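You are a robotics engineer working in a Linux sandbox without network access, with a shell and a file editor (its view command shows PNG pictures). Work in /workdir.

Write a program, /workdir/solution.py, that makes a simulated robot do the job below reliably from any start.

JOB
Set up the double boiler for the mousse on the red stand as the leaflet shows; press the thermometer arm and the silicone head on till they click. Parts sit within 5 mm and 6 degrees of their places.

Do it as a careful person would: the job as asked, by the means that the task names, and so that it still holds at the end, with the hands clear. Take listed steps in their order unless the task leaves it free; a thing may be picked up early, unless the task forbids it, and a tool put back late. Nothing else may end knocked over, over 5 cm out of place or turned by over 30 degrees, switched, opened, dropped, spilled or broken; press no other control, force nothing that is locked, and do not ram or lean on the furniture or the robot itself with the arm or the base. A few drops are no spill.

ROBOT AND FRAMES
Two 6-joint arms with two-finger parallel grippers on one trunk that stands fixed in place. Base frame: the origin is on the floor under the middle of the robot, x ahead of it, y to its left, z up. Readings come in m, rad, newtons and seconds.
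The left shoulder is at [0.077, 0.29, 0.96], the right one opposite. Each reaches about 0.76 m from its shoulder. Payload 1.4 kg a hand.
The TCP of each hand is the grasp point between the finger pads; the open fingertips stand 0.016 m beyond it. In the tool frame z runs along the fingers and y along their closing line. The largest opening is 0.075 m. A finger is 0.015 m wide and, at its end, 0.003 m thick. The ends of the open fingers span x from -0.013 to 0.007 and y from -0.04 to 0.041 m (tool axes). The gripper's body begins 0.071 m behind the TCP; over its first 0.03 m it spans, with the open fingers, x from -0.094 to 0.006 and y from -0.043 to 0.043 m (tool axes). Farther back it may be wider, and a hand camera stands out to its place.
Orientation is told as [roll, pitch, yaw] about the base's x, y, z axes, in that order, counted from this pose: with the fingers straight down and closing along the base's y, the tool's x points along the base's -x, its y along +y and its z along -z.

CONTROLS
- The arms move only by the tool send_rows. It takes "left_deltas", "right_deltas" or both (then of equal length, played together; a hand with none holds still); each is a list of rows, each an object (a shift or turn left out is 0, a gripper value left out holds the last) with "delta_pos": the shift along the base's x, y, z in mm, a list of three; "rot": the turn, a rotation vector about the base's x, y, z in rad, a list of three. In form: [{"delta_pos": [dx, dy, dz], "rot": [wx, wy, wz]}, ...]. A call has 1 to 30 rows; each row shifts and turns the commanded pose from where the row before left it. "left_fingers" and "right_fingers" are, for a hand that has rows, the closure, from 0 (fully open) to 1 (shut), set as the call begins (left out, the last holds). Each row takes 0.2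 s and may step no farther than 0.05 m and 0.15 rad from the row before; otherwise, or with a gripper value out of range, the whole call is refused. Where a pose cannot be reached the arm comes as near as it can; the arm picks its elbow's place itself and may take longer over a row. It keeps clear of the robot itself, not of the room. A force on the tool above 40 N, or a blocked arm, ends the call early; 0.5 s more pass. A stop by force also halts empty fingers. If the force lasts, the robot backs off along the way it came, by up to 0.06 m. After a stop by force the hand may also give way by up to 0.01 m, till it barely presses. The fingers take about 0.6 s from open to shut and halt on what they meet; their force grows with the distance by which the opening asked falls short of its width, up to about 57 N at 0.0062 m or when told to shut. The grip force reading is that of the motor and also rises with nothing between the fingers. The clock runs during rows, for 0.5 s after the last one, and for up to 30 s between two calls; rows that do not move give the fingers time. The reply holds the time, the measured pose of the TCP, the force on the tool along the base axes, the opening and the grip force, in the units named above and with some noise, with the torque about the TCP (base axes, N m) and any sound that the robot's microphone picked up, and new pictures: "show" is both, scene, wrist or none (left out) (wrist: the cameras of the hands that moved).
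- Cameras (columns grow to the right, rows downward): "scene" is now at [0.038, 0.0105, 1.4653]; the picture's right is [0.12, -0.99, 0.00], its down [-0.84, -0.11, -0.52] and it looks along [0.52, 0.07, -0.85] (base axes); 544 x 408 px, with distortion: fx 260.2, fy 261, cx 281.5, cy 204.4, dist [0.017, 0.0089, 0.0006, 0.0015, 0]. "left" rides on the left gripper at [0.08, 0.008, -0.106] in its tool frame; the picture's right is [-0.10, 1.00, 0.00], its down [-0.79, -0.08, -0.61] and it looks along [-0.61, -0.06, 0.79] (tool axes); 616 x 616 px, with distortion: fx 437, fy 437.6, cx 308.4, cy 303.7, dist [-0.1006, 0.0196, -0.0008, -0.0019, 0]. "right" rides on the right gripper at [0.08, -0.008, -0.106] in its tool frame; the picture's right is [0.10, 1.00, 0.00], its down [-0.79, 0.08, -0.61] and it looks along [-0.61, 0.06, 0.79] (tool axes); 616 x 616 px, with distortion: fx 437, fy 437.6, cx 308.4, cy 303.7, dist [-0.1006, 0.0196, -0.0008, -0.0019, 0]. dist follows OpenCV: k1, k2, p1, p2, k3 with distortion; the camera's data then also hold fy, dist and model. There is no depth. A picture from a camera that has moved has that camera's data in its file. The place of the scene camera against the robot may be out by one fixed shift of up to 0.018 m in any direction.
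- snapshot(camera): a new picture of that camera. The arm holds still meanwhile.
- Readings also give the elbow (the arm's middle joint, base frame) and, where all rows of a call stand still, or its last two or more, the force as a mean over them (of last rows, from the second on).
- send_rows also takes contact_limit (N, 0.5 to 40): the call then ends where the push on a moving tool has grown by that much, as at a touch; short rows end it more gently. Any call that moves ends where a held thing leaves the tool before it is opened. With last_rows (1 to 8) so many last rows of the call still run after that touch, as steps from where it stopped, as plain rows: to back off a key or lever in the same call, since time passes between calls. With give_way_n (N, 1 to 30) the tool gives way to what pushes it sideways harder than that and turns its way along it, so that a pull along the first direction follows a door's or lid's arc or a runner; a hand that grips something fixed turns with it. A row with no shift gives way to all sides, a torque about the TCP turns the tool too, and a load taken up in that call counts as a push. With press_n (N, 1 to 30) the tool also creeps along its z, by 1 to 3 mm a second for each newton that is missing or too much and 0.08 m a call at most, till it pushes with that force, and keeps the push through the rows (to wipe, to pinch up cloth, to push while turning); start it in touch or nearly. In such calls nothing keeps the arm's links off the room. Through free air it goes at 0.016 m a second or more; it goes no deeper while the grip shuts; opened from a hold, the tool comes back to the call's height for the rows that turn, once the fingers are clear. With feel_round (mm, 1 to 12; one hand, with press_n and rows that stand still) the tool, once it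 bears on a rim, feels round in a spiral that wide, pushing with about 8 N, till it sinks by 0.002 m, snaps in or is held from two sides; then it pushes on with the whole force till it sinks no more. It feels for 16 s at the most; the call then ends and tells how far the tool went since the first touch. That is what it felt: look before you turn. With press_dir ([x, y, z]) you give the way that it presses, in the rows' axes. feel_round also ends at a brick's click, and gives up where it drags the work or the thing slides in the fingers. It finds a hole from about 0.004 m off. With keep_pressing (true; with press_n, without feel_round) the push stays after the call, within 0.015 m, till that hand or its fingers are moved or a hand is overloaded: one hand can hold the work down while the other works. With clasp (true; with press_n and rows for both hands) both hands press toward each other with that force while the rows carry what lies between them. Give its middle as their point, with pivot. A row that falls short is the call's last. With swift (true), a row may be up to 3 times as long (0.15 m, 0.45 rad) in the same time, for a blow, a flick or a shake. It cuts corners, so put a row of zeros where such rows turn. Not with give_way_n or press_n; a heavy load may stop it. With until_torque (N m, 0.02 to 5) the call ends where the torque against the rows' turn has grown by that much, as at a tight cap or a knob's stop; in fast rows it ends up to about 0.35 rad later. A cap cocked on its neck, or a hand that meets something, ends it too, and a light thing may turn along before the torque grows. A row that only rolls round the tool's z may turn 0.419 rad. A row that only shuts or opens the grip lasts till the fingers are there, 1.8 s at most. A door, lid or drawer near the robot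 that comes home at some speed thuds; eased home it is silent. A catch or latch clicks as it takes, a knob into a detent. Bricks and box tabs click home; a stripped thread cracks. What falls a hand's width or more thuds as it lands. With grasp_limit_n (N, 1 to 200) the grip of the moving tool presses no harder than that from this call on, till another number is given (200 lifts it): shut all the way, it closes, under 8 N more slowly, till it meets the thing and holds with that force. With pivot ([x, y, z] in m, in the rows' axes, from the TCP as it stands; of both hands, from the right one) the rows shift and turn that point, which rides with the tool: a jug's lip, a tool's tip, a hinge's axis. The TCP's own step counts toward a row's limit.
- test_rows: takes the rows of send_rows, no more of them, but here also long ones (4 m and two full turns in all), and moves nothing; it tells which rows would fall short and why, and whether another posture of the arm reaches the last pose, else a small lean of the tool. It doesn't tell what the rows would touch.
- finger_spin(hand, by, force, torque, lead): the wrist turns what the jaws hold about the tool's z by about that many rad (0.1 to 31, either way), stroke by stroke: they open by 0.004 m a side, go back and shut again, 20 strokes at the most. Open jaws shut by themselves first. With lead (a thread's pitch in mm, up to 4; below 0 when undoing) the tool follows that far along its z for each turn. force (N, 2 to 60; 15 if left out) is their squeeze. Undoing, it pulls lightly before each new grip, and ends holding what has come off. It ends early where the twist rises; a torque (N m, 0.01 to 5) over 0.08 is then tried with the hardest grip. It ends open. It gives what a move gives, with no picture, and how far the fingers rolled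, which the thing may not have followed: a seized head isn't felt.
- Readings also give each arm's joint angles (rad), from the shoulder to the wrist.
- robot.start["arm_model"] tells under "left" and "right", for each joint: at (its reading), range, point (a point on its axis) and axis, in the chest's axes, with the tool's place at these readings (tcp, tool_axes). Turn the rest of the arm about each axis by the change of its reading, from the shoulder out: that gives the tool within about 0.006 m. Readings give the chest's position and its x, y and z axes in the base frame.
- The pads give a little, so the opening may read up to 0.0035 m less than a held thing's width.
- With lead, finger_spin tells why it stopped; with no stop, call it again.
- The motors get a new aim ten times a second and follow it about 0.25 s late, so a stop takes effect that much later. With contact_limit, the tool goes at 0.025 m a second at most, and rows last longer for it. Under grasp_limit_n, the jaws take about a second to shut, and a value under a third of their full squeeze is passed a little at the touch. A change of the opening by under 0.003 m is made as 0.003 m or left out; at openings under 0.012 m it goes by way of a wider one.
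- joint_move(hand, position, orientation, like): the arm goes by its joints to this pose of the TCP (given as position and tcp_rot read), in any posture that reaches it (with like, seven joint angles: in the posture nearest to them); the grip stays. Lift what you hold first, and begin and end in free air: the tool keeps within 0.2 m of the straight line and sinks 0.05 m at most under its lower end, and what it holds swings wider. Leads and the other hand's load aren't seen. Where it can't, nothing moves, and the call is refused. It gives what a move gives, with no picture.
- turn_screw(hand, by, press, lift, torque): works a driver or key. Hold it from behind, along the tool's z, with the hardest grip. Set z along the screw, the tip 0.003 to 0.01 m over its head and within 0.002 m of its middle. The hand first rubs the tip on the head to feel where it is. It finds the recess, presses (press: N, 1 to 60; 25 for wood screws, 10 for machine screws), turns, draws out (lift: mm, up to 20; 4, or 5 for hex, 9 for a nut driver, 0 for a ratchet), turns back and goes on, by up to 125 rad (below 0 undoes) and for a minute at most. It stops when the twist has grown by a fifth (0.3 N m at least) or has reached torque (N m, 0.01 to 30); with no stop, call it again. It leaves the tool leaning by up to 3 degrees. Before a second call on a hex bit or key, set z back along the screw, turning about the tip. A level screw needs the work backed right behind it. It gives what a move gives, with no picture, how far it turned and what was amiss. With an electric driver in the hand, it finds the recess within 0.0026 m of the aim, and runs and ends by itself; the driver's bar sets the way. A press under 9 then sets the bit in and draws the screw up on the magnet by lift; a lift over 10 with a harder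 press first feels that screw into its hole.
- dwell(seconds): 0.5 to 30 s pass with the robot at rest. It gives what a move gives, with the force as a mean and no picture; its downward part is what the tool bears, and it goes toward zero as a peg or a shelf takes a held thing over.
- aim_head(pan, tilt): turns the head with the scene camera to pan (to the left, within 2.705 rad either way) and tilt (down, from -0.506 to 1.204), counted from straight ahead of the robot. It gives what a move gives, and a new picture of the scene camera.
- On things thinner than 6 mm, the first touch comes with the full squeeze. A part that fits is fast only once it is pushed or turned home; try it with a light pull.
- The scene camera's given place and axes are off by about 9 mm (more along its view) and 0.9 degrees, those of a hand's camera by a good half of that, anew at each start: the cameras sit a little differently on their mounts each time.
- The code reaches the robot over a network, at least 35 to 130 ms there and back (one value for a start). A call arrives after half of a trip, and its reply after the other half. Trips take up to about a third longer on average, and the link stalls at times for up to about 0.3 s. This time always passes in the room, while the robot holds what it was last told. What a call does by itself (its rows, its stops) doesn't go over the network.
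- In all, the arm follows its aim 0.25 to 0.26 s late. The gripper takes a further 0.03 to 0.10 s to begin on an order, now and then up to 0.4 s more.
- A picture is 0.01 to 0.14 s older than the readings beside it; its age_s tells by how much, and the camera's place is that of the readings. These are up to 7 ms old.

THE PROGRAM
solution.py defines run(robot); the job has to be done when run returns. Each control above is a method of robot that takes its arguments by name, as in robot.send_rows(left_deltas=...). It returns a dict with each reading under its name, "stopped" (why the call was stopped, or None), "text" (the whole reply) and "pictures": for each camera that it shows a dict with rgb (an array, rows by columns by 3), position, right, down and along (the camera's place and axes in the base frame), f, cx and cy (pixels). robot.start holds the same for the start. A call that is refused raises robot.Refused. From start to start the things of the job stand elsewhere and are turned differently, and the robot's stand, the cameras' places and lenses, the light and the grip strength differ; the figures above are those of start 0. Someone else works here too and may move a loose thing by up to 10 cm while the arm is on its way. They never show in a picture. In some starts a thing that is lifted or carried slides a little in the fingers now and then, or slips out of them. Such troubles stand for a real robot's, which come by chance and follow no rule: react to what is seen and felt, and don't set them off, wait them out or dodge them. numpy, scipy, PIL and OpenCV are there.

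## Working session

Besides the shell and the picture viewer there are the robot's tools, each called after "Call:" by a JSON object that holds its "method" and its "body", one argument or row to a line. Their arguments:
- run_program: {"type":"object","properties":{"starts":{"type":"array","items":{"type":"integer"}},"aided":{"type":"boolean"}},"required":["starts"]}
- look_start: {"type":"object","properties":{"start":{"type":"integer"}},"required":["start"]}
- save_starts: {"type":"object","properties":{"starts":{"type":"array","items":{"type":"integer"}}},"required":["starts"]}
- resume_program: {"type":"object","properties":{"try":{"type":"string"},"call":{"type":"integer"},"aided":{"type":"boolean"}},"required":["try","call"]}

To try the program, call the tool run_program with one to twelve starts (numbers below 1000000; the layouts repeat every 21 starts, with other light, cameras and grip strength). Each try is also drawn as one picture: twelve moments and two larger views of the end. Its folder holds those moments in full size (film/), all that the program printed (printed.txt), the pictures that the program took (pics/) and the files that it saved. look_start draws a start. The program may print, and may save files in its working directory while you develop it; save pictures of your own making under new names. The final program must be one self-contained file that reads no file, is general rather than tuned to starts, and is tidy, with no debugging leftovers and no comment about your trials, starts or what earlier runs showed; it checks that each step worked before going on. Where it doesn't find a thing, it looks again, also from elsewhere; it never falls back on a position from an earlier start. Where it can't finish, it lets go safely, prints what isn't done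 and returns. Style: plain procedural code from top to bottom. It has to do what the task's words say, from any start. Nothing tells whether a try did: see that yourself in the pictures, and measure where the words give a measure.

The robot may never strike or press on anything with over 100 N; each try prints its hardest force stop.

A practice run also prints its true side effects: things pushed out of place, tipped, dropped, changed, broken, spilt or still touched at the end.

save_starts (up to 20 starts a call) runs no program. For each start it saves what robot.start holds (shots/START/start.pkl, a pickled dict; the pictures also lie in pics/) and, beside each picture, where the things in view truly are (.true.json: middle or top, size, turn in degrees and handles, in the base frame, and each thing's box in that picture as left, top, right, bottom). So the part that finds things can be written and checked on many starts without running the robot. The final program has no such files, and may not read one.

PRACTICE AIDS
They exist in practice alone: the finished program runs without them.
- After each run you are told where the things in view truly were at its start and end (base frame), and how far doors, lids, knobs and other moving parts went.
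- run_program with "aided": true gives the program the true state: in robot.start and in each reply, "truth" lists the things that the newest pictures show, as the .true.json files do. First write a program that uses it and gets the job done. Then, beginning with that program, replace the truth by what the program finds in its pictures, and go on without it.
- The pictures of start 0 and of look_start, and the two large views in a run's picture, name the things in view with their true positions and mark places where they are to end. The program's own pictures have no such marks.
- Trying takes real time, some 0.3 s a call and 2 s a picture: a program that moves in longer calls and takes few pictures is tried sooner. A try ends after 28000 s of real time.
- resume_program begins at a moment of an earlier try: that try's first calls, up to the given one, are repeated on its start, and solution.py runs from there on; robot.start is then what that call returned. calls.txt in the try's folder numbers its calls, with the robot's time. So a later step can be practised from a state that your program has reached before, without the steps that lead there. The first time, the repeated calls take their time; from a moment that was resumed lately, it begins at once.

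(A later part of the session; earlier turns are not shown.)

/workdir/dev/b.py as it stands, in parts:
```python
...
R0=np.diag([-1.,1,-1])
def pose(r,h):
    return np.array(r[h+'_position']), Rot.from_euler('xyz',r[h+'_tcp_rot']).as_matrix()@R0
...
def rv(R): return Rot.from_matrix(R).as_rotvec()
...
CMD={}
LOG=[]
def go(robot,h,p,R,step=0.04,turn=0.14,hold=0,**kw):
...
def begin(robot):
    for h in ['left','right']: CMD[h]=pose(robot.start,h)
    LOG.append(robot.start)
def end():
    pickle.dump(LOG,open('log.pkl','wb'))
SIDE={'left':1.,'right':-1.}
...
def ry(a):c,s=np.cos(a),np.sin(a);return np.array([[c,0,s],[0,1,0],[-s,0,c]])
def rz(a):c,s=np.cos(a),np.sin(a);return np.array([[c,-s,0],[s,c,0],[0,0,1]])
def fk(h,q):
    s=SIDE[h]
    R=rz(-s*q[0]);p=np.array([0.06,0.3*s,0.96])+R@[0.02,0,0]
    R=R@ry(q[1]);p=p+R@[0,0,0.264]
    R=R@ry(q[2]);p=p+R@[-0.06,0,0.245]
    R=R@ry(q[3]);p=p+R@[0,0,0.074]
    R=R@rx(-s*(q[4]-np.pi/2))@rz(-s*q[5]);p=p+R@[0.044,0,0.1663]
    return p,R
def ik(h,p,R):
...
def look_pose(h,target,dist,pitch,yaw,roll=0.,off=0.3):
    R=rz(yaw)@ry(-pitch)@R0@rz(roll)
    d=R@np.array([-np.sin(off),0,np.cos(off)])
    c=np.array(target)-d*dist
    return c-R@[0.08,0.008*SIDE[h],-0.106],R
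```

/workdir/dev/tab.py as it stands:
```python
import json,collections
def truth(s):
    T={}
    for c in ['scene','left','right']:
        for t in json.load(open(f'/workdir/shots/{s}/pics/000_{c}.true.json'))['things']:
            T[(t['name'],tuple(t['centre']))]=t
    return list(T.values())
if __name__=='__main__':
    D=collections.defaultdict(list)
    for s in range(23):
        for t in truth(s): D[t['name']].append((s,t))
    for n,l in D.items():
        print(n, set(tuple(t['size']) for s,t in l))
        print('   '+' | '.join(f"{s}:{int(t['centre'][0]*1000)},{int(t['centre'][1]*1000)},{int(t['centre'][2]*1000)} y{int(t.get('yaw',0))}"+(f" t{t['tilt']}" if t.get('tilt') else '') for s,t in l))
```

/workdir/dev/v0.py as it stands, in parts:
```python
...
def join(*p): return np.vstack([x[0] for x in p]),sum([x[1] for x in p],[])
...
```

View /workdir/dev/v.jpg

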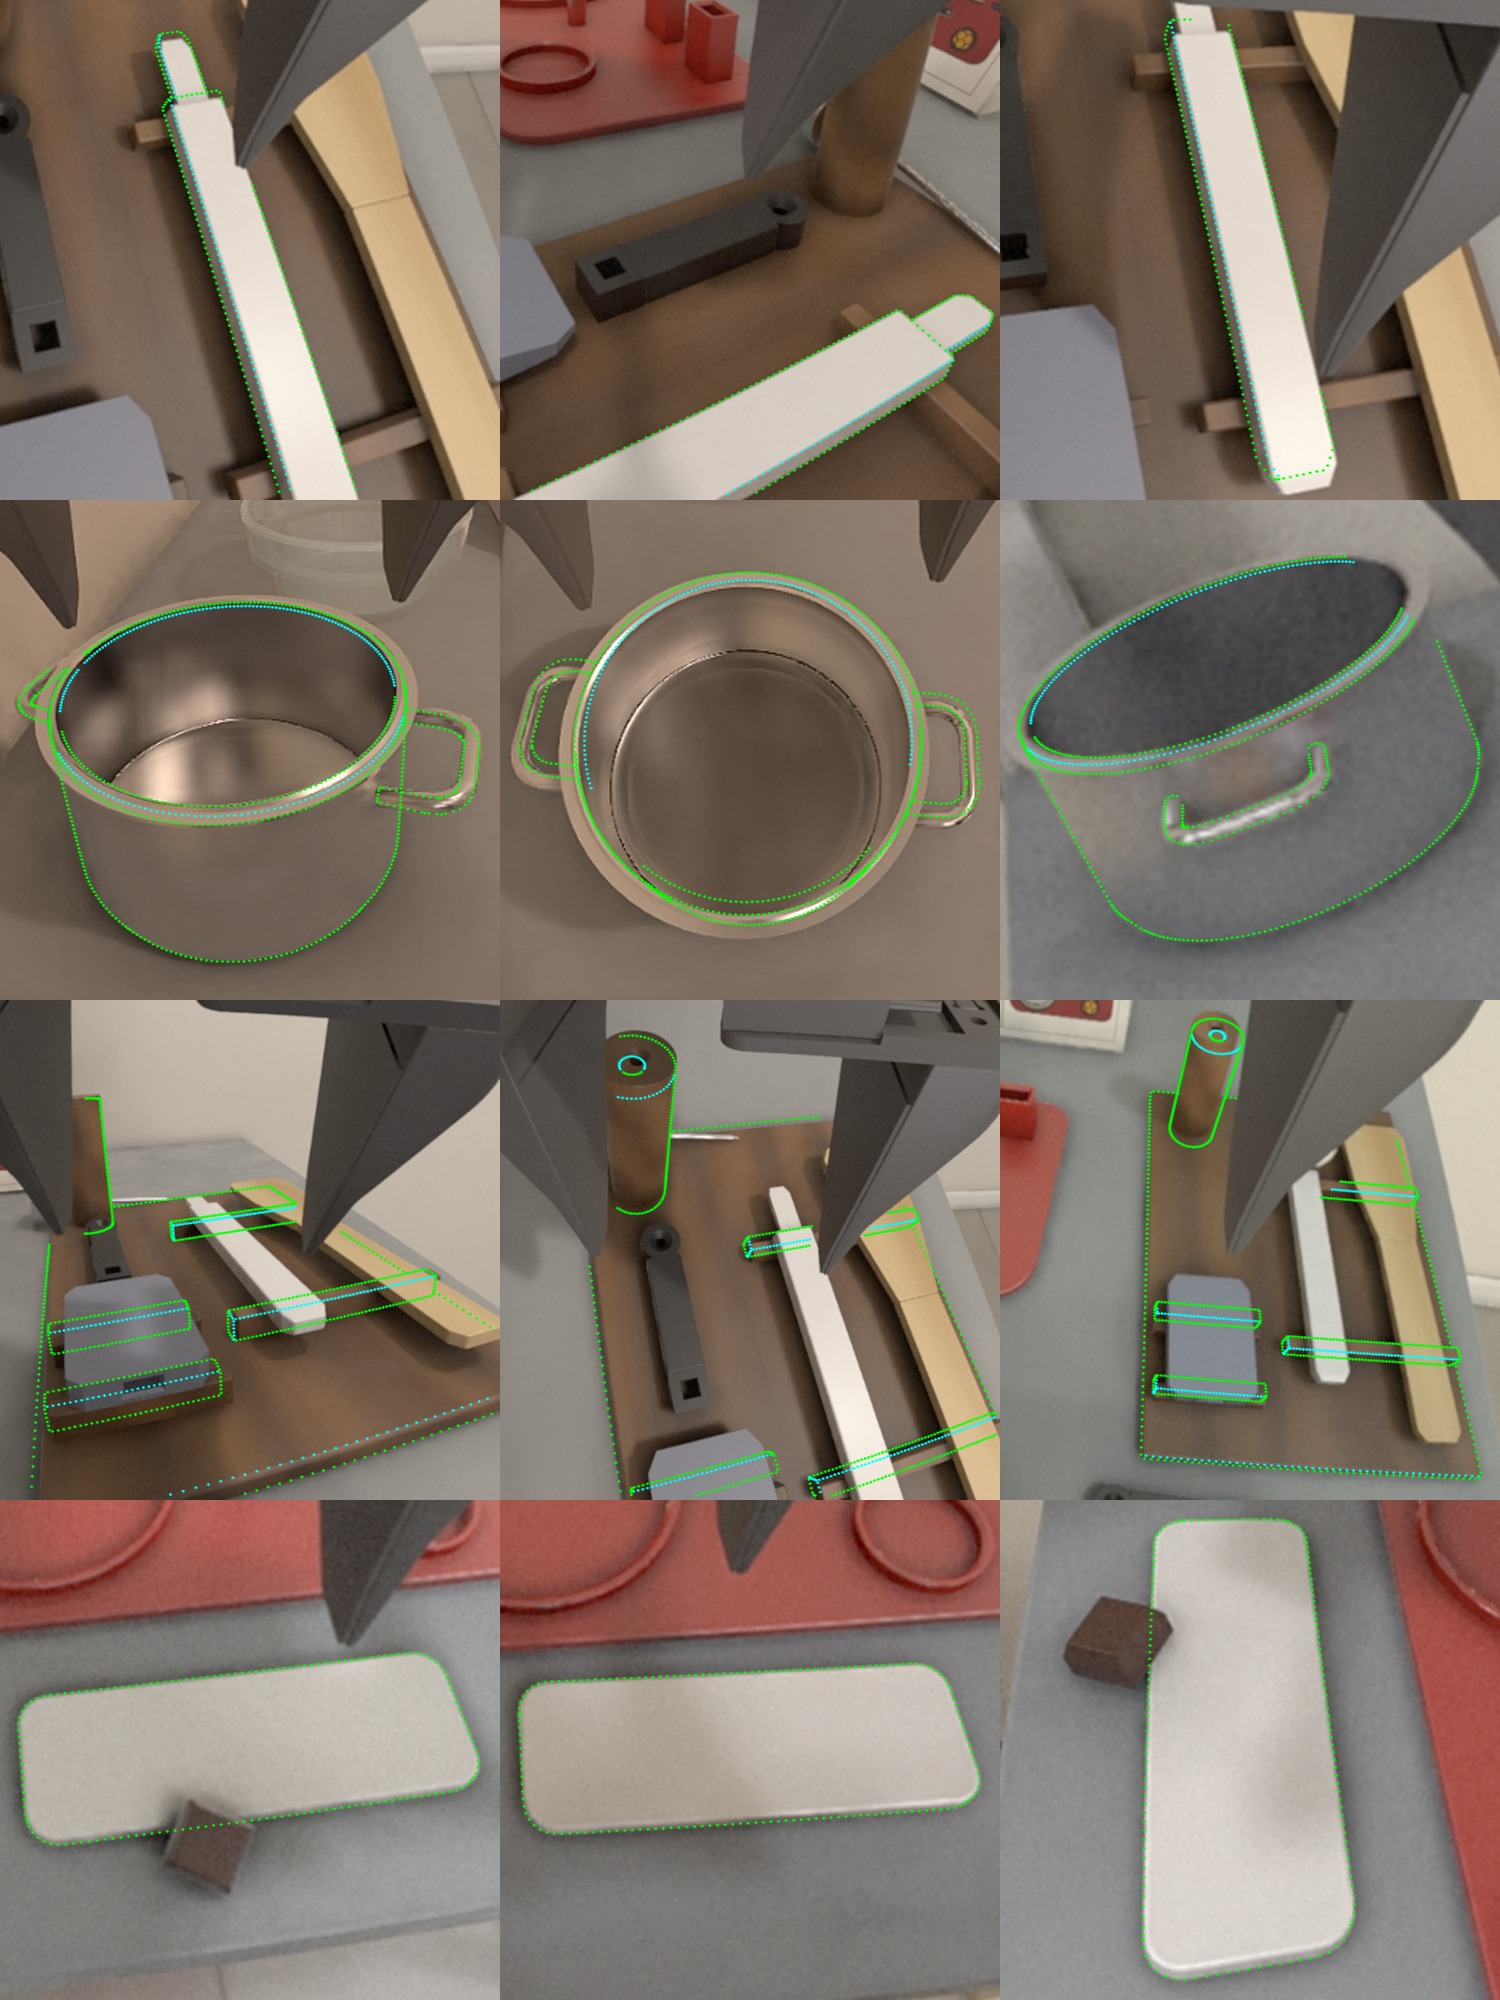

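```bash
cd /workdir
cd dev; python3 -c "
from tab import truth
for s in range(21):
    print(s,' '.join(f\"{t['name'].split()[-1][:5]}({int(t['centre'][0]*1000)},{int(t['centre'][1]*1000)}\"+(f\" y{int(t.get('yaw',0))}\" if t['name'].split()[-1] in('arm','stand') else '')+')' for t in sorted(truth(s),key=lambda t:t['name']) if t['name'].split()[-1] in('stand','arm','thermometer','rest','bowl','chunk')))
print([t for t in truth(3)])
"; cat ../runs/007_start0/calls.txt | head -5; python3 -c "
import pickle
L=pickle.load(open('../runs/007_start0/log.pkl','rb'));print(L[3]['text']);print(L[3].keys())"
```

```text
0 chunk(367,-37) chunk(378,22) chunk(422,-107) therm(603,-191) stand(584,36 y-89) bowl(710,372) arm(413,-154 y-180) rest(560,-329)
1 chunk(320,-27) chunk(311,55) chunk(330,-189) therm(543,-322) stand(466,-52 y-91) bowl(582,264) arm(434,-328 y-174) rest(415,-393)
2 chunk(320,-160) chunk(310,37) chunk(289,-47) therm(466,-252) stand(472,-23 y-91) bowl(719,347) arm(661,-327 y-137) rest(428,-334)
3 chunk(398,-113) chunk(644,126) chunk(332,74) therm(526,-239) stand(523,42 y-90) bowl(623,362) arm(330,-239 y-88) rest(509,-290)
4 chunk(351,-96) chunk(348,219) chunk(321,174) therm(660,-206) stand(480,68 y-90) bowl(597,413) arm(552,-182 y179) rest(526,-244)
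5 chunk(405,133) chunk(385,27) chunk(384,-120) stand(549,37 y-93) bowl(654,392) arm(498,-217 y179) rest(471,-279)
6 chunk(471,248) chunk(388,-28) chunk(407,142) therm(531,-198) stand(603,102 y-92) bowl(694,436) arm(741,-298 y-150) rest(518,-216)
7 chunk(596,105) chunk(341,-150) chunk(297,175) therm(446,-224) stand(477,28 y-90) bowl(641,381) arm(633,-230 y116) rest(414,-295)
8 chunk(272,290) chunk(336,-210) chunk(324,-149) therm(542,-341) stand(472,-18 y-92) bowl(665,294) arm(438,-342 y178) rest(409,-404)
9 chunk(374,100) chunk(332,3) chunk(368,-161) therm(708,-292) stand(521,50 y-91) bowl(605,367) arm(386,-21 y-79) rest(576,-302)
10 chunk(363,-1) chunk(368,152) chunk(343,-63) therm(708,-229) stand(565,39 y-93) bowl(636,412) arm(494,-225 y-177) rest(472,-290)
11 chunk(356,-27) chunk(339,-153) chunk(279,115) therm(522,-223) stand(483,-8 y-90) bowl(590,337) arm(626,-348 y107) rest(467,-330)
12 chunk(368,100) chunk(464,188) chunk(370,-3) therm(690,-344) stand(587,-17 y-93) bowl(634,326) arm(422,-163 y105) rest(564,-365)
13 chunk(266,396) chunk(330,-57) chunk(329,147) therm(604,-190) stand(477,76 y-85) bowl(677,422) arm(313,6 y-153) rest(463,-232)
14 chunk(554,313) chunk(349,230) chunk(338,50) therm(588,-266) stand(560,85 y-83) bowl(697,440) arm(374,-57 y-40) rest(480,-222)
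15 chunk(299,-77) chunk(310,171) chunk(287,3) therm(585,-268) stand(488,102 y-80) bowl(610,451) arm(458,-177 y106) rest(447,-250)
16 chunk(543,230) chunk(282,169) chunk(234,199) therm(520,-200) stand(423,142 y-90) bowl(553,460) arm(230,-135 y-89) rest(405,-199)
17 chunk(347,85) chunk(385,-51) chunk(315,-18) therm(696,-327) stand(544,-18 y-86) bowl(696,362) arm(405,-345 y-88) rest(562,-343)
18 chunk(247,-81) chunk(238,121) chunk(304,-31) therm(418,-134) stand(447,129 y-94) bowl(564,429) arm(654,-160 y158) rest(366,-228)
19 chunk(389,-113) chunk(336,-130) chunk(319,147) therm(591,-202) stand(525,42 y-89) bowl(666,364) arm(503,-407 y-166) rest(483,-270)
20 chunk(383,-40) chunk(373,-95) chunk(314,0) therm(703,-337) stand(521,91 y-89) bowl(669,402) arm(536,-174 y-178) rest(513,-238)
[{'name': 'pot stand', 'centre': [0.523, 0.042, 0.821], 'size': [0.34, 0.17, 0.163], 'yaw': -90.0, 'tilt': 0, 'foot_top_z': [0.74, 0.903], 'box': [321, 263, 628, 401]}, {'name': 'small steel pot', 'centre': [0.4, 0.393, 0.776], 'size': [0.187, 0.139, 0.072], 'yaw': -95.0, 'tilt': 0, 'foot_top_z': [0.74, 0.812]}, {'name': 'small glass bowl', 'centre': [0.623, 0.362, 0.773], 'size': [0.153, 0.153, 0.066], 'yaw': -90.0, 'tilt': 0, 'foot_top_z': [0.74, 0.806], 'box': [621, 405, 636, 473]}, {'name': 'chocolate chunk', 'centre': [0.398, -0.113, 0.748], 'size': [0.026, 0.026, 0.016], 'yaw': -21.0, 'tilt': 0, 'foot_top_z': [0.74, 0.756], 'box': [342, 209, 379, 246]}, {'name': 'chocolate chunk', 'centre': [0.644, 0.126, 0.748], 'size': [0.026, 0.026, 0.016], 'yaw': -89.0, 'tilt': 0, 'foot_top_z': [0.74, 0.756]}, {'name': 'chocolate chunk', 'centre': [0.332, 0.074, 0.753], 'size': [0.026, 0.026, 0.016], 'yaw': 61.0, 'tilt': 17, 'foot_top_z': [0.74, 0.766], 'box': [551, 169, 595, 211]}, {'name': 'yolk cup',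 'centre': [0.365, 0.211, 0.761], 'size': [0.052, 0.052, 0.042], 'yaw': -98.0, 'tilt': 0, 'foot_top_z': [0.74, 0.782]}, {'name': 'beech spatula', 'centre': [0.506, -0.359, 0.763], 'size': [0.048, 0.006, 0.23], 'yaw': -84.0, 'tilt': 90, 'foot_top_z': [0.76, 0.766], 'box': [70, 201, 132, 336]}, {'name': 'spatula handle', 'centre': [0.504, -0.299, 0.764], 'size': [0.02, 0.009, 0.178], 'yaw': -84.0, 'tilt': 90, 'foot_top_z': [0.76, 0.769], 'box': [143, 232, 190, 371]}, {'name': 'dial thermometer', 'centre': [0.526, -0.239, 0.759], 'size': [0.04, 0.04, 0.115], 'yaw': 77.0, 'tilt': 80, 'foot_top_z': [0.725, 0.793], 'box': [197, 290, 243, 380]}, {'name': 'silicone head', 'centre': [0.431, -0.235, 0.765], 'size': [0.05, 0.011, 0.076], 'yaw': -84.0, 'tilt': 90, 'foot_top_z': [0.76, 0.771], 'box': [197, 216, 258, 290]}, {'name': 'thermometer arm', 'centre': [0.33, -0.239, 0.747], 'size': [0.094, 0.021, 0.014], 'yaw': -88.0, 'tilt': 0, 'foot_top_z': [0.74, 0.754], 'box': [169, 126, 284, 161]}, {'name': 'chocolate platter', 'centre': [0.373, 0.05, 0.744], 'size': [0.18, 0.06, 0.008], 'yaw': -90.0, 'tilt': 0, 'foot_top_z': [0.74, 0.748], 'box': [434, 182, 625, 260]}, {'name': 'utensil rest', 'centre': [0.509, -0.29, 0.793], 'size': [0.2, 0.28, 0.106], 'yaw': -84.0, 'tilt': 0, 'foot_top_z': [0.74, 0.846], 'box': [55, 176, 279, 452]}]
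1 1.4 s send_rows
2 4.1 s send_rows
3 4.9 s send_rows
4 5.7 s send_rows
5 6.4 s send_rows
t: 4.9
left_position: [0.4422, 0.2007, 0.9713]
left_tcp_rot: [-0.011, -0.388, 0.007]
left_contact_force: [-4.7, 1.2, -2.2]
left_mean force: [-5.09, 0.6, -1.95]
left_wrist_torque: [-0.02, 0.02, 0.04]
left_width: 0.075
left_grasp_force: 0.0
left_joint angles: [0.265, 0.283, 0.0, 1.541, 0.942, 1.663, 0.253]
left_elbow: [0.1499, 0.275, 1.214]
right_position: [0.5509, -0.1464, 0.989]
right_tcp_rot: [0.258, -1.508, -0.25]
right_contact_force: [0.1, 0.7, 1.9]
right_mean force: [-0.04, 0.55, 2.43]
right_wrist_torque: [0.04, 0.1, 0.0]
right_width: 0.075
right_grasp_force: 0.1
right_joint angles: [0.433, 0.293, 0.0, 2.231, -0.885, 1.993, 0.044]
right_elbow: [0.1469, -0.2602, 1.2131]
left joints allow a turn about the tool's z of: [2.443, -1.745]
right joints allow a turn about the tool's z of: [1.92, -2.094]
chest position: [-0.0, 0.0002, 0.96]
chest axes: [[1.0, 0.0, 0.0], [0.0, 1.0, 0.0], [0.0, 0.0, 1.0]]
head pan, tilt: [0.124, 1.019]
dict_keys(['stopped', 'text', 't', 'left_position', 'left_tcp_rot', 'left_contact_force', 'left_mean force', 'left_wrist_torque', 'left_width', 'left_grasp_force', 'left_joint angles', 'left_elbow', 'right_position', 'right_tcp_rot', 'right_contact_force', 'right_mean force', 'right_wrist_torque', 'right_width', 'right_grasp_force', 'right_joint angles', 'right_elbow', "left joints allow a turn about the tool's z of", "right joints allow a turn about the tool's z of", 'chest position', 'chest axes', 'head pan, tilt', 'truth', 'pictures', 'qc', 'tag'])
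```

```bash
cd /workdir; cat > dev/t5.py <<'E'
QC={}
RNG=np.random.default_rng(1)
def qm(r,h): return ik(h,*pose(r,h))
def send(robot,paths,tag='',**kw):
    a={}
    for h,path in paths.items():
        rows=[]
        for q in path:
            p0,Ra=CMD[h];p,R=fk(h,q);rows.append({'delta_pos':list((p-p0)*1000),'rot':list(rv(R@Ra.T))});CMD[h]=(p,R);QC[h]=np.array(q)
        a[h+'_deltas']=rows
    r=robot.send_rows(**a,**kw);r['paths']={h:np.array(p) for h,p in paths.items()};r['tag']=tag;LOG.append(r)
    if r['stopped'] or 'reach' in r['text']: print(tag,r['stopped'],r['text'][:300])
    return r
def line(robot,goal,tag='',hold=0,**kw):
    n=int(max(np.abs(q-QC[h]).max() for h,q in goal.items())/.05)+1
    P={h:[QC[h]+(q-QC[h])*min(1,(k+1)/n) for k in range(n+hold)] for h,q in goal.items()}
    for i in range(0,n+hold,30): r=send(robot,{h:p[i:i+30] for h,p in P.items()},tag,**kw)
    return r
def run(robot):
    begin(robot)
    for h in SIDE: QC[h]=qm(robot.start,h)
    Q0={'left':ik('left',np.array([.45,.2,1.0]),ry(-.5)@R0),'right':ik('right',np.array([.55,-.15,1.02]),ry(-1.4)@R0)}
    r=line(robot,Q0)
    kin=np.array([4,16,12,14,7,8])/1000
    for i in range(50):
        P={}
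        for h in SIDE:
            q=qm(r,h);P[h]=[q+RNG.choice([-1,1],6)*kin*RNG.uniform(.8,2.2,6)]*2
        r=send(robot,P,'A')
    for i in range(50):
        P={}
        for h in SIDE:
            q=qm(r,h);P[h]=[q+RNG.choice([-1,1],6)*kin*RNG.uniform(1.2,3.5,6),q]
        r=send(robot,P,'B')
    for i in range(40):
        P={}
        for h in SIDE:
            g=Q0[h]+RNG.normal(size=6)*.003;s=RNG.choice([-1,1],6);P[h]=[g-s*(kin+.015)]*2+[g+s*kin]*3
        r=send(robot,P,'C')
    for i in range(30):
        P={}
        for h in SIDE:
            g=Q0[h]+RNG.normal(size=6)*.003;s=RNG.choice([-1,1],6);P[h]=[g-s*(kin+.03)]*3+[g+s*(kin-.02),g+s*(kin-.01)]+[g+s*kin]*3
        r=send(robot,P,'D')
    h='right'
    line(robot,{'left':ik('left',np.array([.27,.36,1.02]),R0),'right':ik(h,np.array([.30,-.1,.95]),R0)},right_fingers=1)
    K=np.array([80,80,80,10,10,10.])
    for pitch in (0,.55):
        r=go(robot,h,[.30,-.1,.80],ry(-pitch)@R0);r=go(robot,h,[.30,-.1,.745],ry(-pitch)@R0,step=.005);QC[h]=ik(h,*CMD[h])
        for F in [(0,0,-2),(0,0,-4),(0,0,-8),(0,0,-12),(0,3,-12),(0,-3,-12),(3,0,-12),(-3,0,-12),(0,0,-16),(0,0,-20),(0,0,-24),(0,0,-12),(0,0,-4),(0,0,0)]:
            q=qm(r,h);J=np.array([(fk(h,q+1e-6*e)[0]-fk(h,q)[0])/1e-6 for e in np.eye(6)])
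            if F==(0,0,-2) or F==(0,0,-4): qb=q
            r=line(robot,{h:qb+J@F/K},'K',hold=3);print(F,pose(r,h)[0],r[h+'_mean force'],((qm(r,h)-qb)*1000).round())
        r=go(robot,h,[.30,-.1,.80],ry(-pitch)@R0)
    r=go(robot,h,[.30,-.1,.77],ry(-pitch)@R0)
    r=robot.send_rows(right_deltas=[{'delta_pos':[0,0,0]}]*25,press_n=20,press_dir=[0,0,-1]);print(r['text'][:1500]);r['tag']='P';LOG.append(r)
    r=robot.dwell(seconds=1);print(pose(r,h)[0],r[h+'_contact_force'])
    r=robot.send_rows(right_deltas=[{'delta_pos':[0,0,20]}]*5);print(pose(r,h)[0],r[h+'_contact_force'])
    r=robot.joint_move(hand=h,position=[.36,-.15,1.0],orientation=[0,0,0]);CMD[h]=(np.array([.36,-.15,1.0]),R0);QC[h]=ik(h,*CMD[h])
    pl,Rl=look_pose('left',[.42,-.12,1.08],.36,1.85,-1.25)
    line(robot,{'left':ik('left',pl,Rl)})
    for roll,fing in [(0,0),(0,.7),(1.57,0),(-1.57,0),(-1.57,.7)]:
        line(robot,{h:ik(h,np.array([.55,-.12,1.06]),ry(-1.57)@R0@rz(roll))},right_fingers=fing,hold=2)
        r=robot.snapshot(camera='left');LOG.append(r)
    r=robot.snapshot(camera='scene');LOG.append(r)
    end()
E
cat dev/b.py dev/t5.py > solution.py; python3 -c "
exec(open('solution.py').read())
print(ik('left',*look_pose('left',[.42,-.12,1.08],.36,1.85,-1.25)),look_pose('left',[.42,-.12,1.08],.36,1.85,-1.25)[0])
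for roll in (0,1.57,-1.57): print(ik('right',np.array([.55,-.12,1.06]),ry(-1.57)@R0@rz(roll)))
print(ik('left',np.array([.45,.2,1.0]),ry(-.5)@R0),ik('right',np.array([.55,-.15,1.02]),ry(-1.4)@R0))"
```

```text
[ 0.2121  0.4409  2.7957 -2.1796  0.5953  0.4371] [0.3426 0.0876 0.9891]
[ 0.5074  0.1973  2.0856 -0.7112  2.0782  0.0004]
[ 0.3977  0.2279  2.2546 -0.9109  1.9685  1.5703]
[ 0.6053  0.3649  2.0651 -0.8583  2.1761 -1.5694]
[0.2791 0.2165 1.5361 0.9054 1.7033 0.2464] [ 0.4226  0.1834  2.0974 -0.5231  1.9868  0.0763]
```

Call:
{"method": "run_program", "body": {
  "starts": [3],
  "aided": true
}}

```text
start 3: the program crashed; ended at 106 s after 103 calls; force stops 0; side effects: none; picture: runs/009_start3/film.png
truly, at the start (base frame, m): pot stand middle [0.523, 0.042, 0.821], turned -90.0 degrees; small steel pot middle [0.4, 0.393, 0.776], turned -95.0 degrees; small glass bowl middle [0.623, 0.362, 0.773], turned -90.0 degrees; chocolate chunk middle [0.398, -0.113, 0.748], turned -21.0 degrees; chocolate chunk middle [0.644, 0.126, 0.748], turned -89.0 degrees; chocolate chunk middle [0.332, 0.074, 0.753], turned 61.0 degrees; yolk cup middle [0.365, 0.211, 0.761], turned -98.0 degrees; beech spatula middle [0.506, -0.359, 0.763], turned -84.0 degrees; spatula handle middle [0.504, -0.299, 0.764], turned -84.0 degrees; dial thermometer middle [0.526, -0.239, 0.759], turned 77.0 degrees; silicone head middle [0.431, -0.235, 0.765], turned -84.0 degrees; thermometer arm middle [0.33, -0.239, 0.747], turned -88.0 degrees; chocolate platter middle [0.373, 0.05, 0.744], turned -90.0 degrees; utensil rest middle [0.509, -0.29, 0.793], turned -84.0 degrees
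truly, at the end (base frame, m): pot stand middle [0.523, 0.042, 0.821], turned -90.0 degrees; small steel pot middle [0.4, 0.393, 0.776], turned -95.0 degrees; small glass bowl middle [0.623, 0.362, 0.773], turned -90.0 degrees; chocolate chunk middle [0.398, -0.113, 0.748], turned -21.0 degrees; chocolate chunk middle [0.644, 0.126, 0.748], turned -89.0 degrees; chocolate chunk middle [0.332, 0.074, 0.753], turned 61.0 degrees; yolk cup middle [0.365, 0.211, 0.761], turned -98.0 degrees; beech spatula middle [0.506, -0.359, 0.763], turned -84.0 degrees; spatula handle middle [0.504, -0.299, 0.764], turned -84.0 degrees; dial thermometer middle [0.526, -0.239, 0.759], turned 77.0 degrees; silicone head middle [0.431, -0.235, 0.765], turned -84.0 degrees; thermometer arm middle [0.33, -0.239, 0.747], turned -88.0 degrees; utensil rest middle [0.509, -0.29, 0.793], turned -84.0 degrees; chocolate platter middle [0.373, 0.05, 0.744], turned -90.0 degrees; double boiler leaflet middle [0.774, 0.026, 0.873], turned -91.0 degrees; door lever middle [0.189, 0.572, 1.021], turned to -0.0 degrees (shut 0.0, open 40.0)
truly, parts that move: door lever turns from 0 (shut) to 40 (open) degrees: -0 at the start, -0 to -0 on the way, -0 at the end
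Traceback (most recent call last):
  File "solution.py", line 103, in run
    r=send(robot,P,'C')
  File "solution.py", line 75, in send
    r=robot.send_rows(**a,**kw);r['paths']={h:np.array(p) for h,p in paths.items()};r['tag']=tag;LOG.append(r)
Refused: row 1 steps farther than a row can; nothing moved
```

```bash
cd /workdir; python3 - <<'E'
s=open('dev/t5.py').read()
s=s.replace("    a={}\n","""    a={}
    new={h:[] for h in paths};last=dict(QC)
    for k in range(len(list(paths.values())[0])):
        n=int(max(max(np.linalg.norm(rv(fk(h,p[k])[1]@fk(h,last[h])[1].T))/.14,np.linalg.norm(fk(h,p[k])[0]-fk(h,last[h])[0])/.045) for h,p in paths.items()))+1
        for h,p in paths.items(): new[h]+=list(np.linspace(last[h],p[k],n+1)[1:]);last[h]=p[k]
    paths=new
    a={}
""")
s=s.replace("pl,Rl=look_pose('left',[.42,-.12,1.08],.36,1.85,-1.25)","pl,Rl=look_pose('left',[.45,-.12,1.08],.33,1.15,-1.35)")
s=s.replace("def run(robot):","def run(robot):\n    try: main(robot)\n    finally: end()\ndef main(robot):")
open('dev/t5.py','w').write(s)
E
cat dev/b.py dev/t5.py > solution.py; python3 -c "
exec(open('solution.py').read())
a=look_pose('left',[.45,-.12,1.08],.33,1.15,-1.35);print(ik('left',*a),a[0])"
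```

```text
[ 0.3062  0.0421  1.4335  0.8224  0.6617 -0.6121] [0.3988 0.0716 1.1495]
```

Call:
{"method": "run_program", "body": {
  "starts": [3],
  "aided": true
}}

```text
start 3: the program ran to its end; ended at 349 s after 229 calls; force stops 0; side effects: none; picture: runs/010_start3/film.png
truly, at the start (base frame, m): pot stand middle [0.523, 0.042, 0.821], turned -90.0 degrees; small steel pot middle [0.4, 0.393, 0.776], turned -95.0 degrees; small glass bowl middle [0.623, 0.362, 0.773], turned -90.0 degrees; chocolate chunk middle [0.398, -0.113, 0.748], turned -21.0 degrees; chocolate chunk middle [0.644, 0.126, 0.748], turned -89.0 degrees; chocolate chunk middle [0.332, 0.074, 0.753], turned 61.0 degrees; yolk cup middle [0.365, 0.211, 0.761], turned -98.0 degrees; beech spatula middle [0.506, -0.359, 0.763], turned -84.0 degrees; spatula handle middle [0.504, -0.299, 0.764], turned -84.0 degrees; dial thermometer middle [0.526, -0.239, 0.759], turned 77.0 degrees; silicone head middle [0.431, -0.235, 0.765], turned -84.0 degrees; thermometer arm middle [0.33, -0.239, 0.747], turned -88.0 degrees; chocolate platter middle [0.373, 0.05, 0.744], turned -90.0 degrees; utensil rest middle [0.509, -0.29, 0.793], turned -84.0 degrees
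truly, at the end (base frame, m): pot stand middle [0.523, 0.042, 0.821], turned -90.0 degrees; small steel pot middle [0.4, 0.393, 0.776], turned -95.0 degrees; small glass bowl middle [0.623, 0.362, 0.773], turned -90.0 degrees; chocolate chunk middle [0.398, -0.113, 0.748], turned -21.0 degrees; chocolate chunk middle [0.644, 0.126, 0.748], turned -89.0 degrees; chocolate chunk middle [0.332, 0.074, 0.753], turned 61.0 degrees; yolk cup middle [0.365, 0.211, 0.761], turned -98.0 degrees; beech spatula middle [0.506, -0.359, 0.763], turned -84.0 degrees; spatula handle middle [0.504, -0.299, 0.764], turned -84.0 degrees; silicone head middle [0.431, -0.235, 0.765], turned -84.0 degrees; thermometer arm middle [0.33, -0.239, 0.747], turned -88.0 degrees; utensil rest middle [0.509, -0.29, 0.793], turned -84.0 degrees; double boiler leaflet middle [0.774, 0.026, 0.873], turned -91.0 degrees; chocolate platter middle [0.373, 0.05, 0.744], turned -90.0 degrees
truly, parts that move: door lever turns from 0 (shut) to 40 (open) degrees: -0 at the start, -0 to -0 on the way, -0 at the end; door turns from 0 (shut) to 100 (open) degrees: 0 at the start, 0 to 0 on the way, 0 at the end
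14. -166.  298.  -60.   -9.]
(0, 0, -12) [ 0.2768 -0.1147  0.8758] [1.46, 2.33, 0.35] [ -26.  -14. -157.  297.  -58.   -7.]
(0, 3, -12) [ 0.2801 -0.1016  0.8757] [0.28, 0.2, 0.12] [ -23.  -12. -159.  254.  -97.   -7.]
(0, -3, -12) [ 0.2723 -0.1288  0.8742] [0.56, 1.84, 0.71] [ -33.  -13. -147.  334.  -25.  -14.]
(3, 0, -12) [ 0.2908 -0.1112  0.8741] [-0.9, -0.66, -1.64] [ -34.  -13. -150.  235.  -35.  -13.]
(-3, 0, -12) [ 0.2615 -0.1221  0.8733] [0.96, 1.2, 0.86] [ -28.  -13. -142.  342.  -89.  -15.]
(0, 0, -16) [ 0.278  -0.1142  0.872 ] [0.37, -0.29, 0.9] [ -29.  -13. -141.  270.  -62.  -12.]
(0, 0, -20) [ 0.2728 -0.1194  0.868 ] [0.33, 0.38, 1.61] [ -32.  -12. -124.  274.  -64.  -14.]
(0, 0, -24) [ 0.2695 -0.122   0.8647] [-0.26, 0.26, 1.73] [ -31.  -12. -109.  270.  -64.  -13.]
(0, 0, -12) [ 0.2758 -0.1161  0.8713] [-0.95, -1.38, -1.55] [ -30.  -12. -139.  278.  -63.  -13.]
(0, 0, -4) [ 0.2705 -0.1195  0.9159] [-2.47, -1.18, -1.67] [ -22.    1. -181.  267.  -44.   -8.]
(0, 0, 0) [ 0.2732 -0.1171  0.9217] [-1.95, -1.16, -1.8] [ -23.   -1. -204.  280.  -46.  -11.]
right t 301.7 cmd [ 0.3 -0.1  0.8] err [-15.2  -9.1  48.2] [-2.5651  9.8716  0.566 ] F [3.2, 1.8, -0.8] q [0.77, 0.117, 0.0, 2.243, 0.529, 1.857, 0.71]
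right t 302.5 cmd [ 0.3  -0.1   0.77] err [-3.4 -1.6 59.9] [-0.4293  5.8996  0.296 ] F [0.8, -0.5, 1.5] q [0.775, 0.154, 0.0, 2.304, 0.358, 1.881, 0.716]
t: 304.0
left_position: [0.2734, 0.3623, 1.0188]
left_tcp_rot: [0.011, 0.004, 0.004]
left_contact_force: [2.0, -0.2, 1.0]
left_mean force: [2.06, 0.13, 0.67]
left_wrist_torque: [0.06, -0.04, 0.06]
left_width: 0.075
left_grasp_force: 0.1
left_joint angles: [-0.232, -0.019, 0.0, 1.689, 1.471, 1.581, -0.229]
left_elbow: [0.075, 0.303, 1.2239]
right_position: [0.3005, -0.0973, 0.8056]
right_tcp_rot: [0.009, -0.466, 0.002]
right_contact_force: [0.6, -1.1, 2.5]
right_mean force: [0.99, -0.51, 2.23]
right_wrist_torque: [-0.04, 0.06, 0.04]
right_width: 0.0
right_grasp_force: 38.3
right_joint angles: [0.775, 0.225, 0.0, 2.344, 0.222, 1.883, 0.717]
right_elbow: [0.1161, -0.2452, 1.2171]
right hand out of reach, approached as far as the arm can: row 5 (row 5: the arm would meet the robot's body; short by 0.0 m and 0.0 rad)
right joints allow a turn about the tool's z of: [1.222, -2.967]
chest position: [-0.0002, -0.0001, 0.96]
chest axes: [[1.0, 0.0, 0.0], [0.0, 1.0, 0.0], [0.0, 0.0, 1.0]]
head pan, tilt: [0.148, 0.972]
[ 0.3008 -0.0969  0.8057] [0.4, -0.6, 1.6]
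[ 0.2996 -0.0964  0.8923] [0.9, -0.8, -1.6]
```

```bash
cd /workdir; cat > dev/a1.py <<'E'
exec(open('/workdir/dev/b.py').read())
L=pickle.load(open('/workdir/runs/010_start3/log.pkl','rb'))
np.set_printoptions(precision=1)
n=0
for r in L:
    if 'reach' in r['text'] and n<8: n+=1;print(r['t'],r['right_position'],r['right_joint angles'],[l for l in r['text'].split('\n') if 'reach' in l])
for tag in 'ABCD':
  for h in SIDE:
    D=[(ik(h,*pose(a,h)),b['paths'][h],ik(h,*pose(b,h))) for a,b in zip(L,L[1:]) if b.get('tag')==tag]
    q0=np.array([d[0] for d in D])*1000;q1=np.array([d[2] for d in D])*1000;c=np.array([d[1][-1] for d in D])*1000
    print(tag,h)
    if tag in'AB':
        a=c-q0 if tag=='A' else np.array([d[1][-2] for d in D])*1000-q0
        for j in range(6):
            k=np.argsort(abs(a[:,j]));x=abs(a[k,j]).reshape(5,-1);y=((q1-q0)*np.sign(a))[k,j].reshape(5,-1)
            print('  j',j+1,' '.join(f'{u.mean():5.1f}->{v.mean():5.1f}+-{np.std(v-np.polyval(np.polyfit(u,v,1),u)):3.1f}' for u,v in zip(x,y)))
    else:
        s=np.sign(c-np.array([d[1][1] for d in D])*1000)
        for w in(1,-1): print('   ',w,np.array([(c-q1)[s[:,j]==w,j].mean() for j in range(6)]),np.array([(c-q1)[s[:,j]==w,j].std() for j in range(6)]))
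E
python3 dev/a1.py; python3 dev/mont.py 10 "range(3,9)" 3
```

```text
275.6 [0.2932, -0.1027, 0.7957] [0.771, 0.258, 0.0, 2.34, 0.241, 1.866, 0.71] ["right hand out of reach, approached as far as the arm can: row 4 (row 4: the arm would meet the robot's body; short by 0.0 m and 0.087 rad)"]
276.4 [0.2991, -0.1001, 0.7971] [0.771, 0.258, 0.0, 2.342, 0.216, 1.88, 0.714] ["right hand out of reach, approached as far as the arm can: row 1 (row 1: the arm would meet the robot's body; short by 0.003 m and 0.0 rad)"]
304.0 [0.3005, -0.0973, 0.8056] [0.775, 0.225, 0.0, 2.344, 0.222, 1.883, 0.717] ["right hand out of reach, approached as far as the arm can: row 5 (row 5: the arm would meet the robot's body; short by 0.0 m and 0.0 rad)"]
A left
  j 1   3.4->  1.4+-1.7   4.7->  2.1+-1.5   5.8->  1.9+-1.6   7.1->  3.6+-1.5   8.2->  3.2+-1.5
  j 2  15.1->  1.5+-1.1  20.3->  2.8+-2.5  23.9->  4.5+-3.2  28.7->  6.3+-4.0  32.8-> 12.5+-3.5
  j 3  11.0->  0.3+-2.3  15.2->  1.5+-1.7  19.1->  5.4+-2.7  23.2->  6.8+-4.3  25.3->  6.2+-1.9
  j 4  13.3->  2.9+-1.6  15.3->  5.0+-3.5  18.9->  4.3+-4.2  25.1-> 11.4+-3.9  29.3-> 16.3+-4.5
  j 5   7.4->  0.6+-1.0   9.5->  1.9+-1.1  11.0->  1.9+-1.5  12.9->  3.9+-1.9  14.6->  3.5+-1.2
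  j 6   7.6->  0.4+-1.2   9.8->  0.7+-1.3  11.5->  2.2+-0.8  14.2->  3.0+-1.4  15.8->  5.7+-1.5
A right
  j 1   3.9->  2.3+-1.2   4.8->  1.7+-1.8   5.5->  3.2+-1.2   6.6->  3.9+-1.9   7.8->  3.3+-1.6
  j 2  14.7->  0.8+-1.1  19.1->  2.0+-1.0  23.7->  5.2+-3.0  28.9-> 11.6+-2.8  33.2-> 13.7+-2.8
  j 3  11.7->  1.5+-1.5  14.5->  2.5+-3.4  17.0->  3.8+-2.0  20.4->  4.7+-3.0  24.5->  7.9+-5.2
  j 4  13.5->  2.8+-1.8  17.5->  2.4+-1.7  21.3->  4.8+-4.3  26.0->  7.4+-2.6  29.7->  9.9+-3.7
  j 5   7.1->  1.2+-2.4   9.0->  2.7+-2.0  10.1->  2.7+-2.7  11.8->  2.3+-1.7  14.6->  5.4+-2.7
  j 6   7.0->  0.8+-1.0   8.9->  1.5+-1.2  11.8->  2.3+-1.3  14.6->  2.8+-1.7  16.5->  7.2+-1.9
B left
  j 1   6.0-> -0.7+-0.7   7.9->  0.5+-1.0   9.8->  1.0+-1.0  11.8->  1.3+-0.9  13.2->  0.5+-1.2
  j 2  24.2->  0.7+-1.4  28.2->  0.5+-1.0  34.7->  2.1+-1.0  40.3->  3.4+-3.0  49.7->  6.6+-4.8
  j 3  16.0-> -0.2+-1.3  24.1->  0.3+-1.1  29.2->  4.0+-3.6  33.5->  3.5+-2.3  39.7->  7.3+-2.8
  j 4  20.3->  2.0+-2.2  26.1->  5.7+-2.9  30.8->  6.6+-4.1  38.4-> 10.1+-2.3  44.6-> 11.3+-2.8
  j 5   9.7->  0.2+-0.7  12.1->  0.2+-0.8  15.1->  0.2+-1.1  18.3->  0.3+-0.9  22.7->  0.9+-0.9
  j 6  11.1->  0.3+-1.0  14.7->  0.7+-0.9  19.0->  0.8+-1.1  22.4->  1.8+-1.4  26.0->  2.5+-2.0
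B right
  j 1   5.7->  0.6+-1.1   8.1-> -0.6+-0.8   9.8->  0.4+-0.9  11.1->  0.2+-1.3  12.7->  0.7+-1.3
  j 2  22.3-> -0.3+-0.4  29.6->  0.6+-2.0  38.1->  2.5+-1.7  43.9->  4.5+-2.1  52.2->  9.0+-3.1
  j 3  18.9->  2.2+-2.0  24.0->  1.4+-2.5  27.4->  4.9+-3.8  31.2->  1.9+-3.0  38.0->  6.1+-3.6
  j 4  19.4-> -0.0+-1.0  24.9->  1.4+-1.7  31.5->  3.1+-2.6  38.2->  2.7+-3.5  45.7->  6.1+-2.1
  j 5  10.1-> -0.7+-1.4  12.5-> -0.2+-1.4  16.8->  1.5+-2.0  20.1->  1.7+-2.2  23.1->  2.5+-2.1
  j 6  11.5->  0.3+-0.6  14.8->  0.3+-0.7  17.3->  0.5+-0.6  21.3->  1.1+-1.0  25.3->  3.2+-1.4
C left
    1 [ 8.4 15.9 13.3 12.1 11.8 12.6] [2.6 4.1 5.4 5.1 4.7 2.7]
    -1 [ -3.5 -23.3 -15.8 -14.7  -8.3  -8.4] [2.3 3.6 5.8 7.  2.7 1.6]
C right
    1 [ 6.  18.8  9.7 17.6  9.8 12.6] [2.8 4.1 3.1 4.  4.4 2.3]
    -1 [ -4.9 -18.3 -22.3 -14.6  -4.9  -9.8] [2.1 9.4 7.3 2.5 2.7 2.2]
D left
    1 [ 7.2 18.3 12.  13.9 13.4 13.2] [2.  3.2 5.6 3.2 2.9 3.1]
    -1 [ -3.3 -22.5 -19.8 -13.5  -9.4  -9. ] [1.8 1.8 4.9 3.7 3.2 2.9]
D right
    1 [ 4.1 17.3 13.7 18.3 10.6 13.6] [2.1 1.9 3.3 4.9 2.8 1.8]
    -1 [ -4.4 -21.5 -19.5 -19.4  -7.8  -9. ] [2.2 2.4 3.7 4.2 3.9 2.8]
9
```

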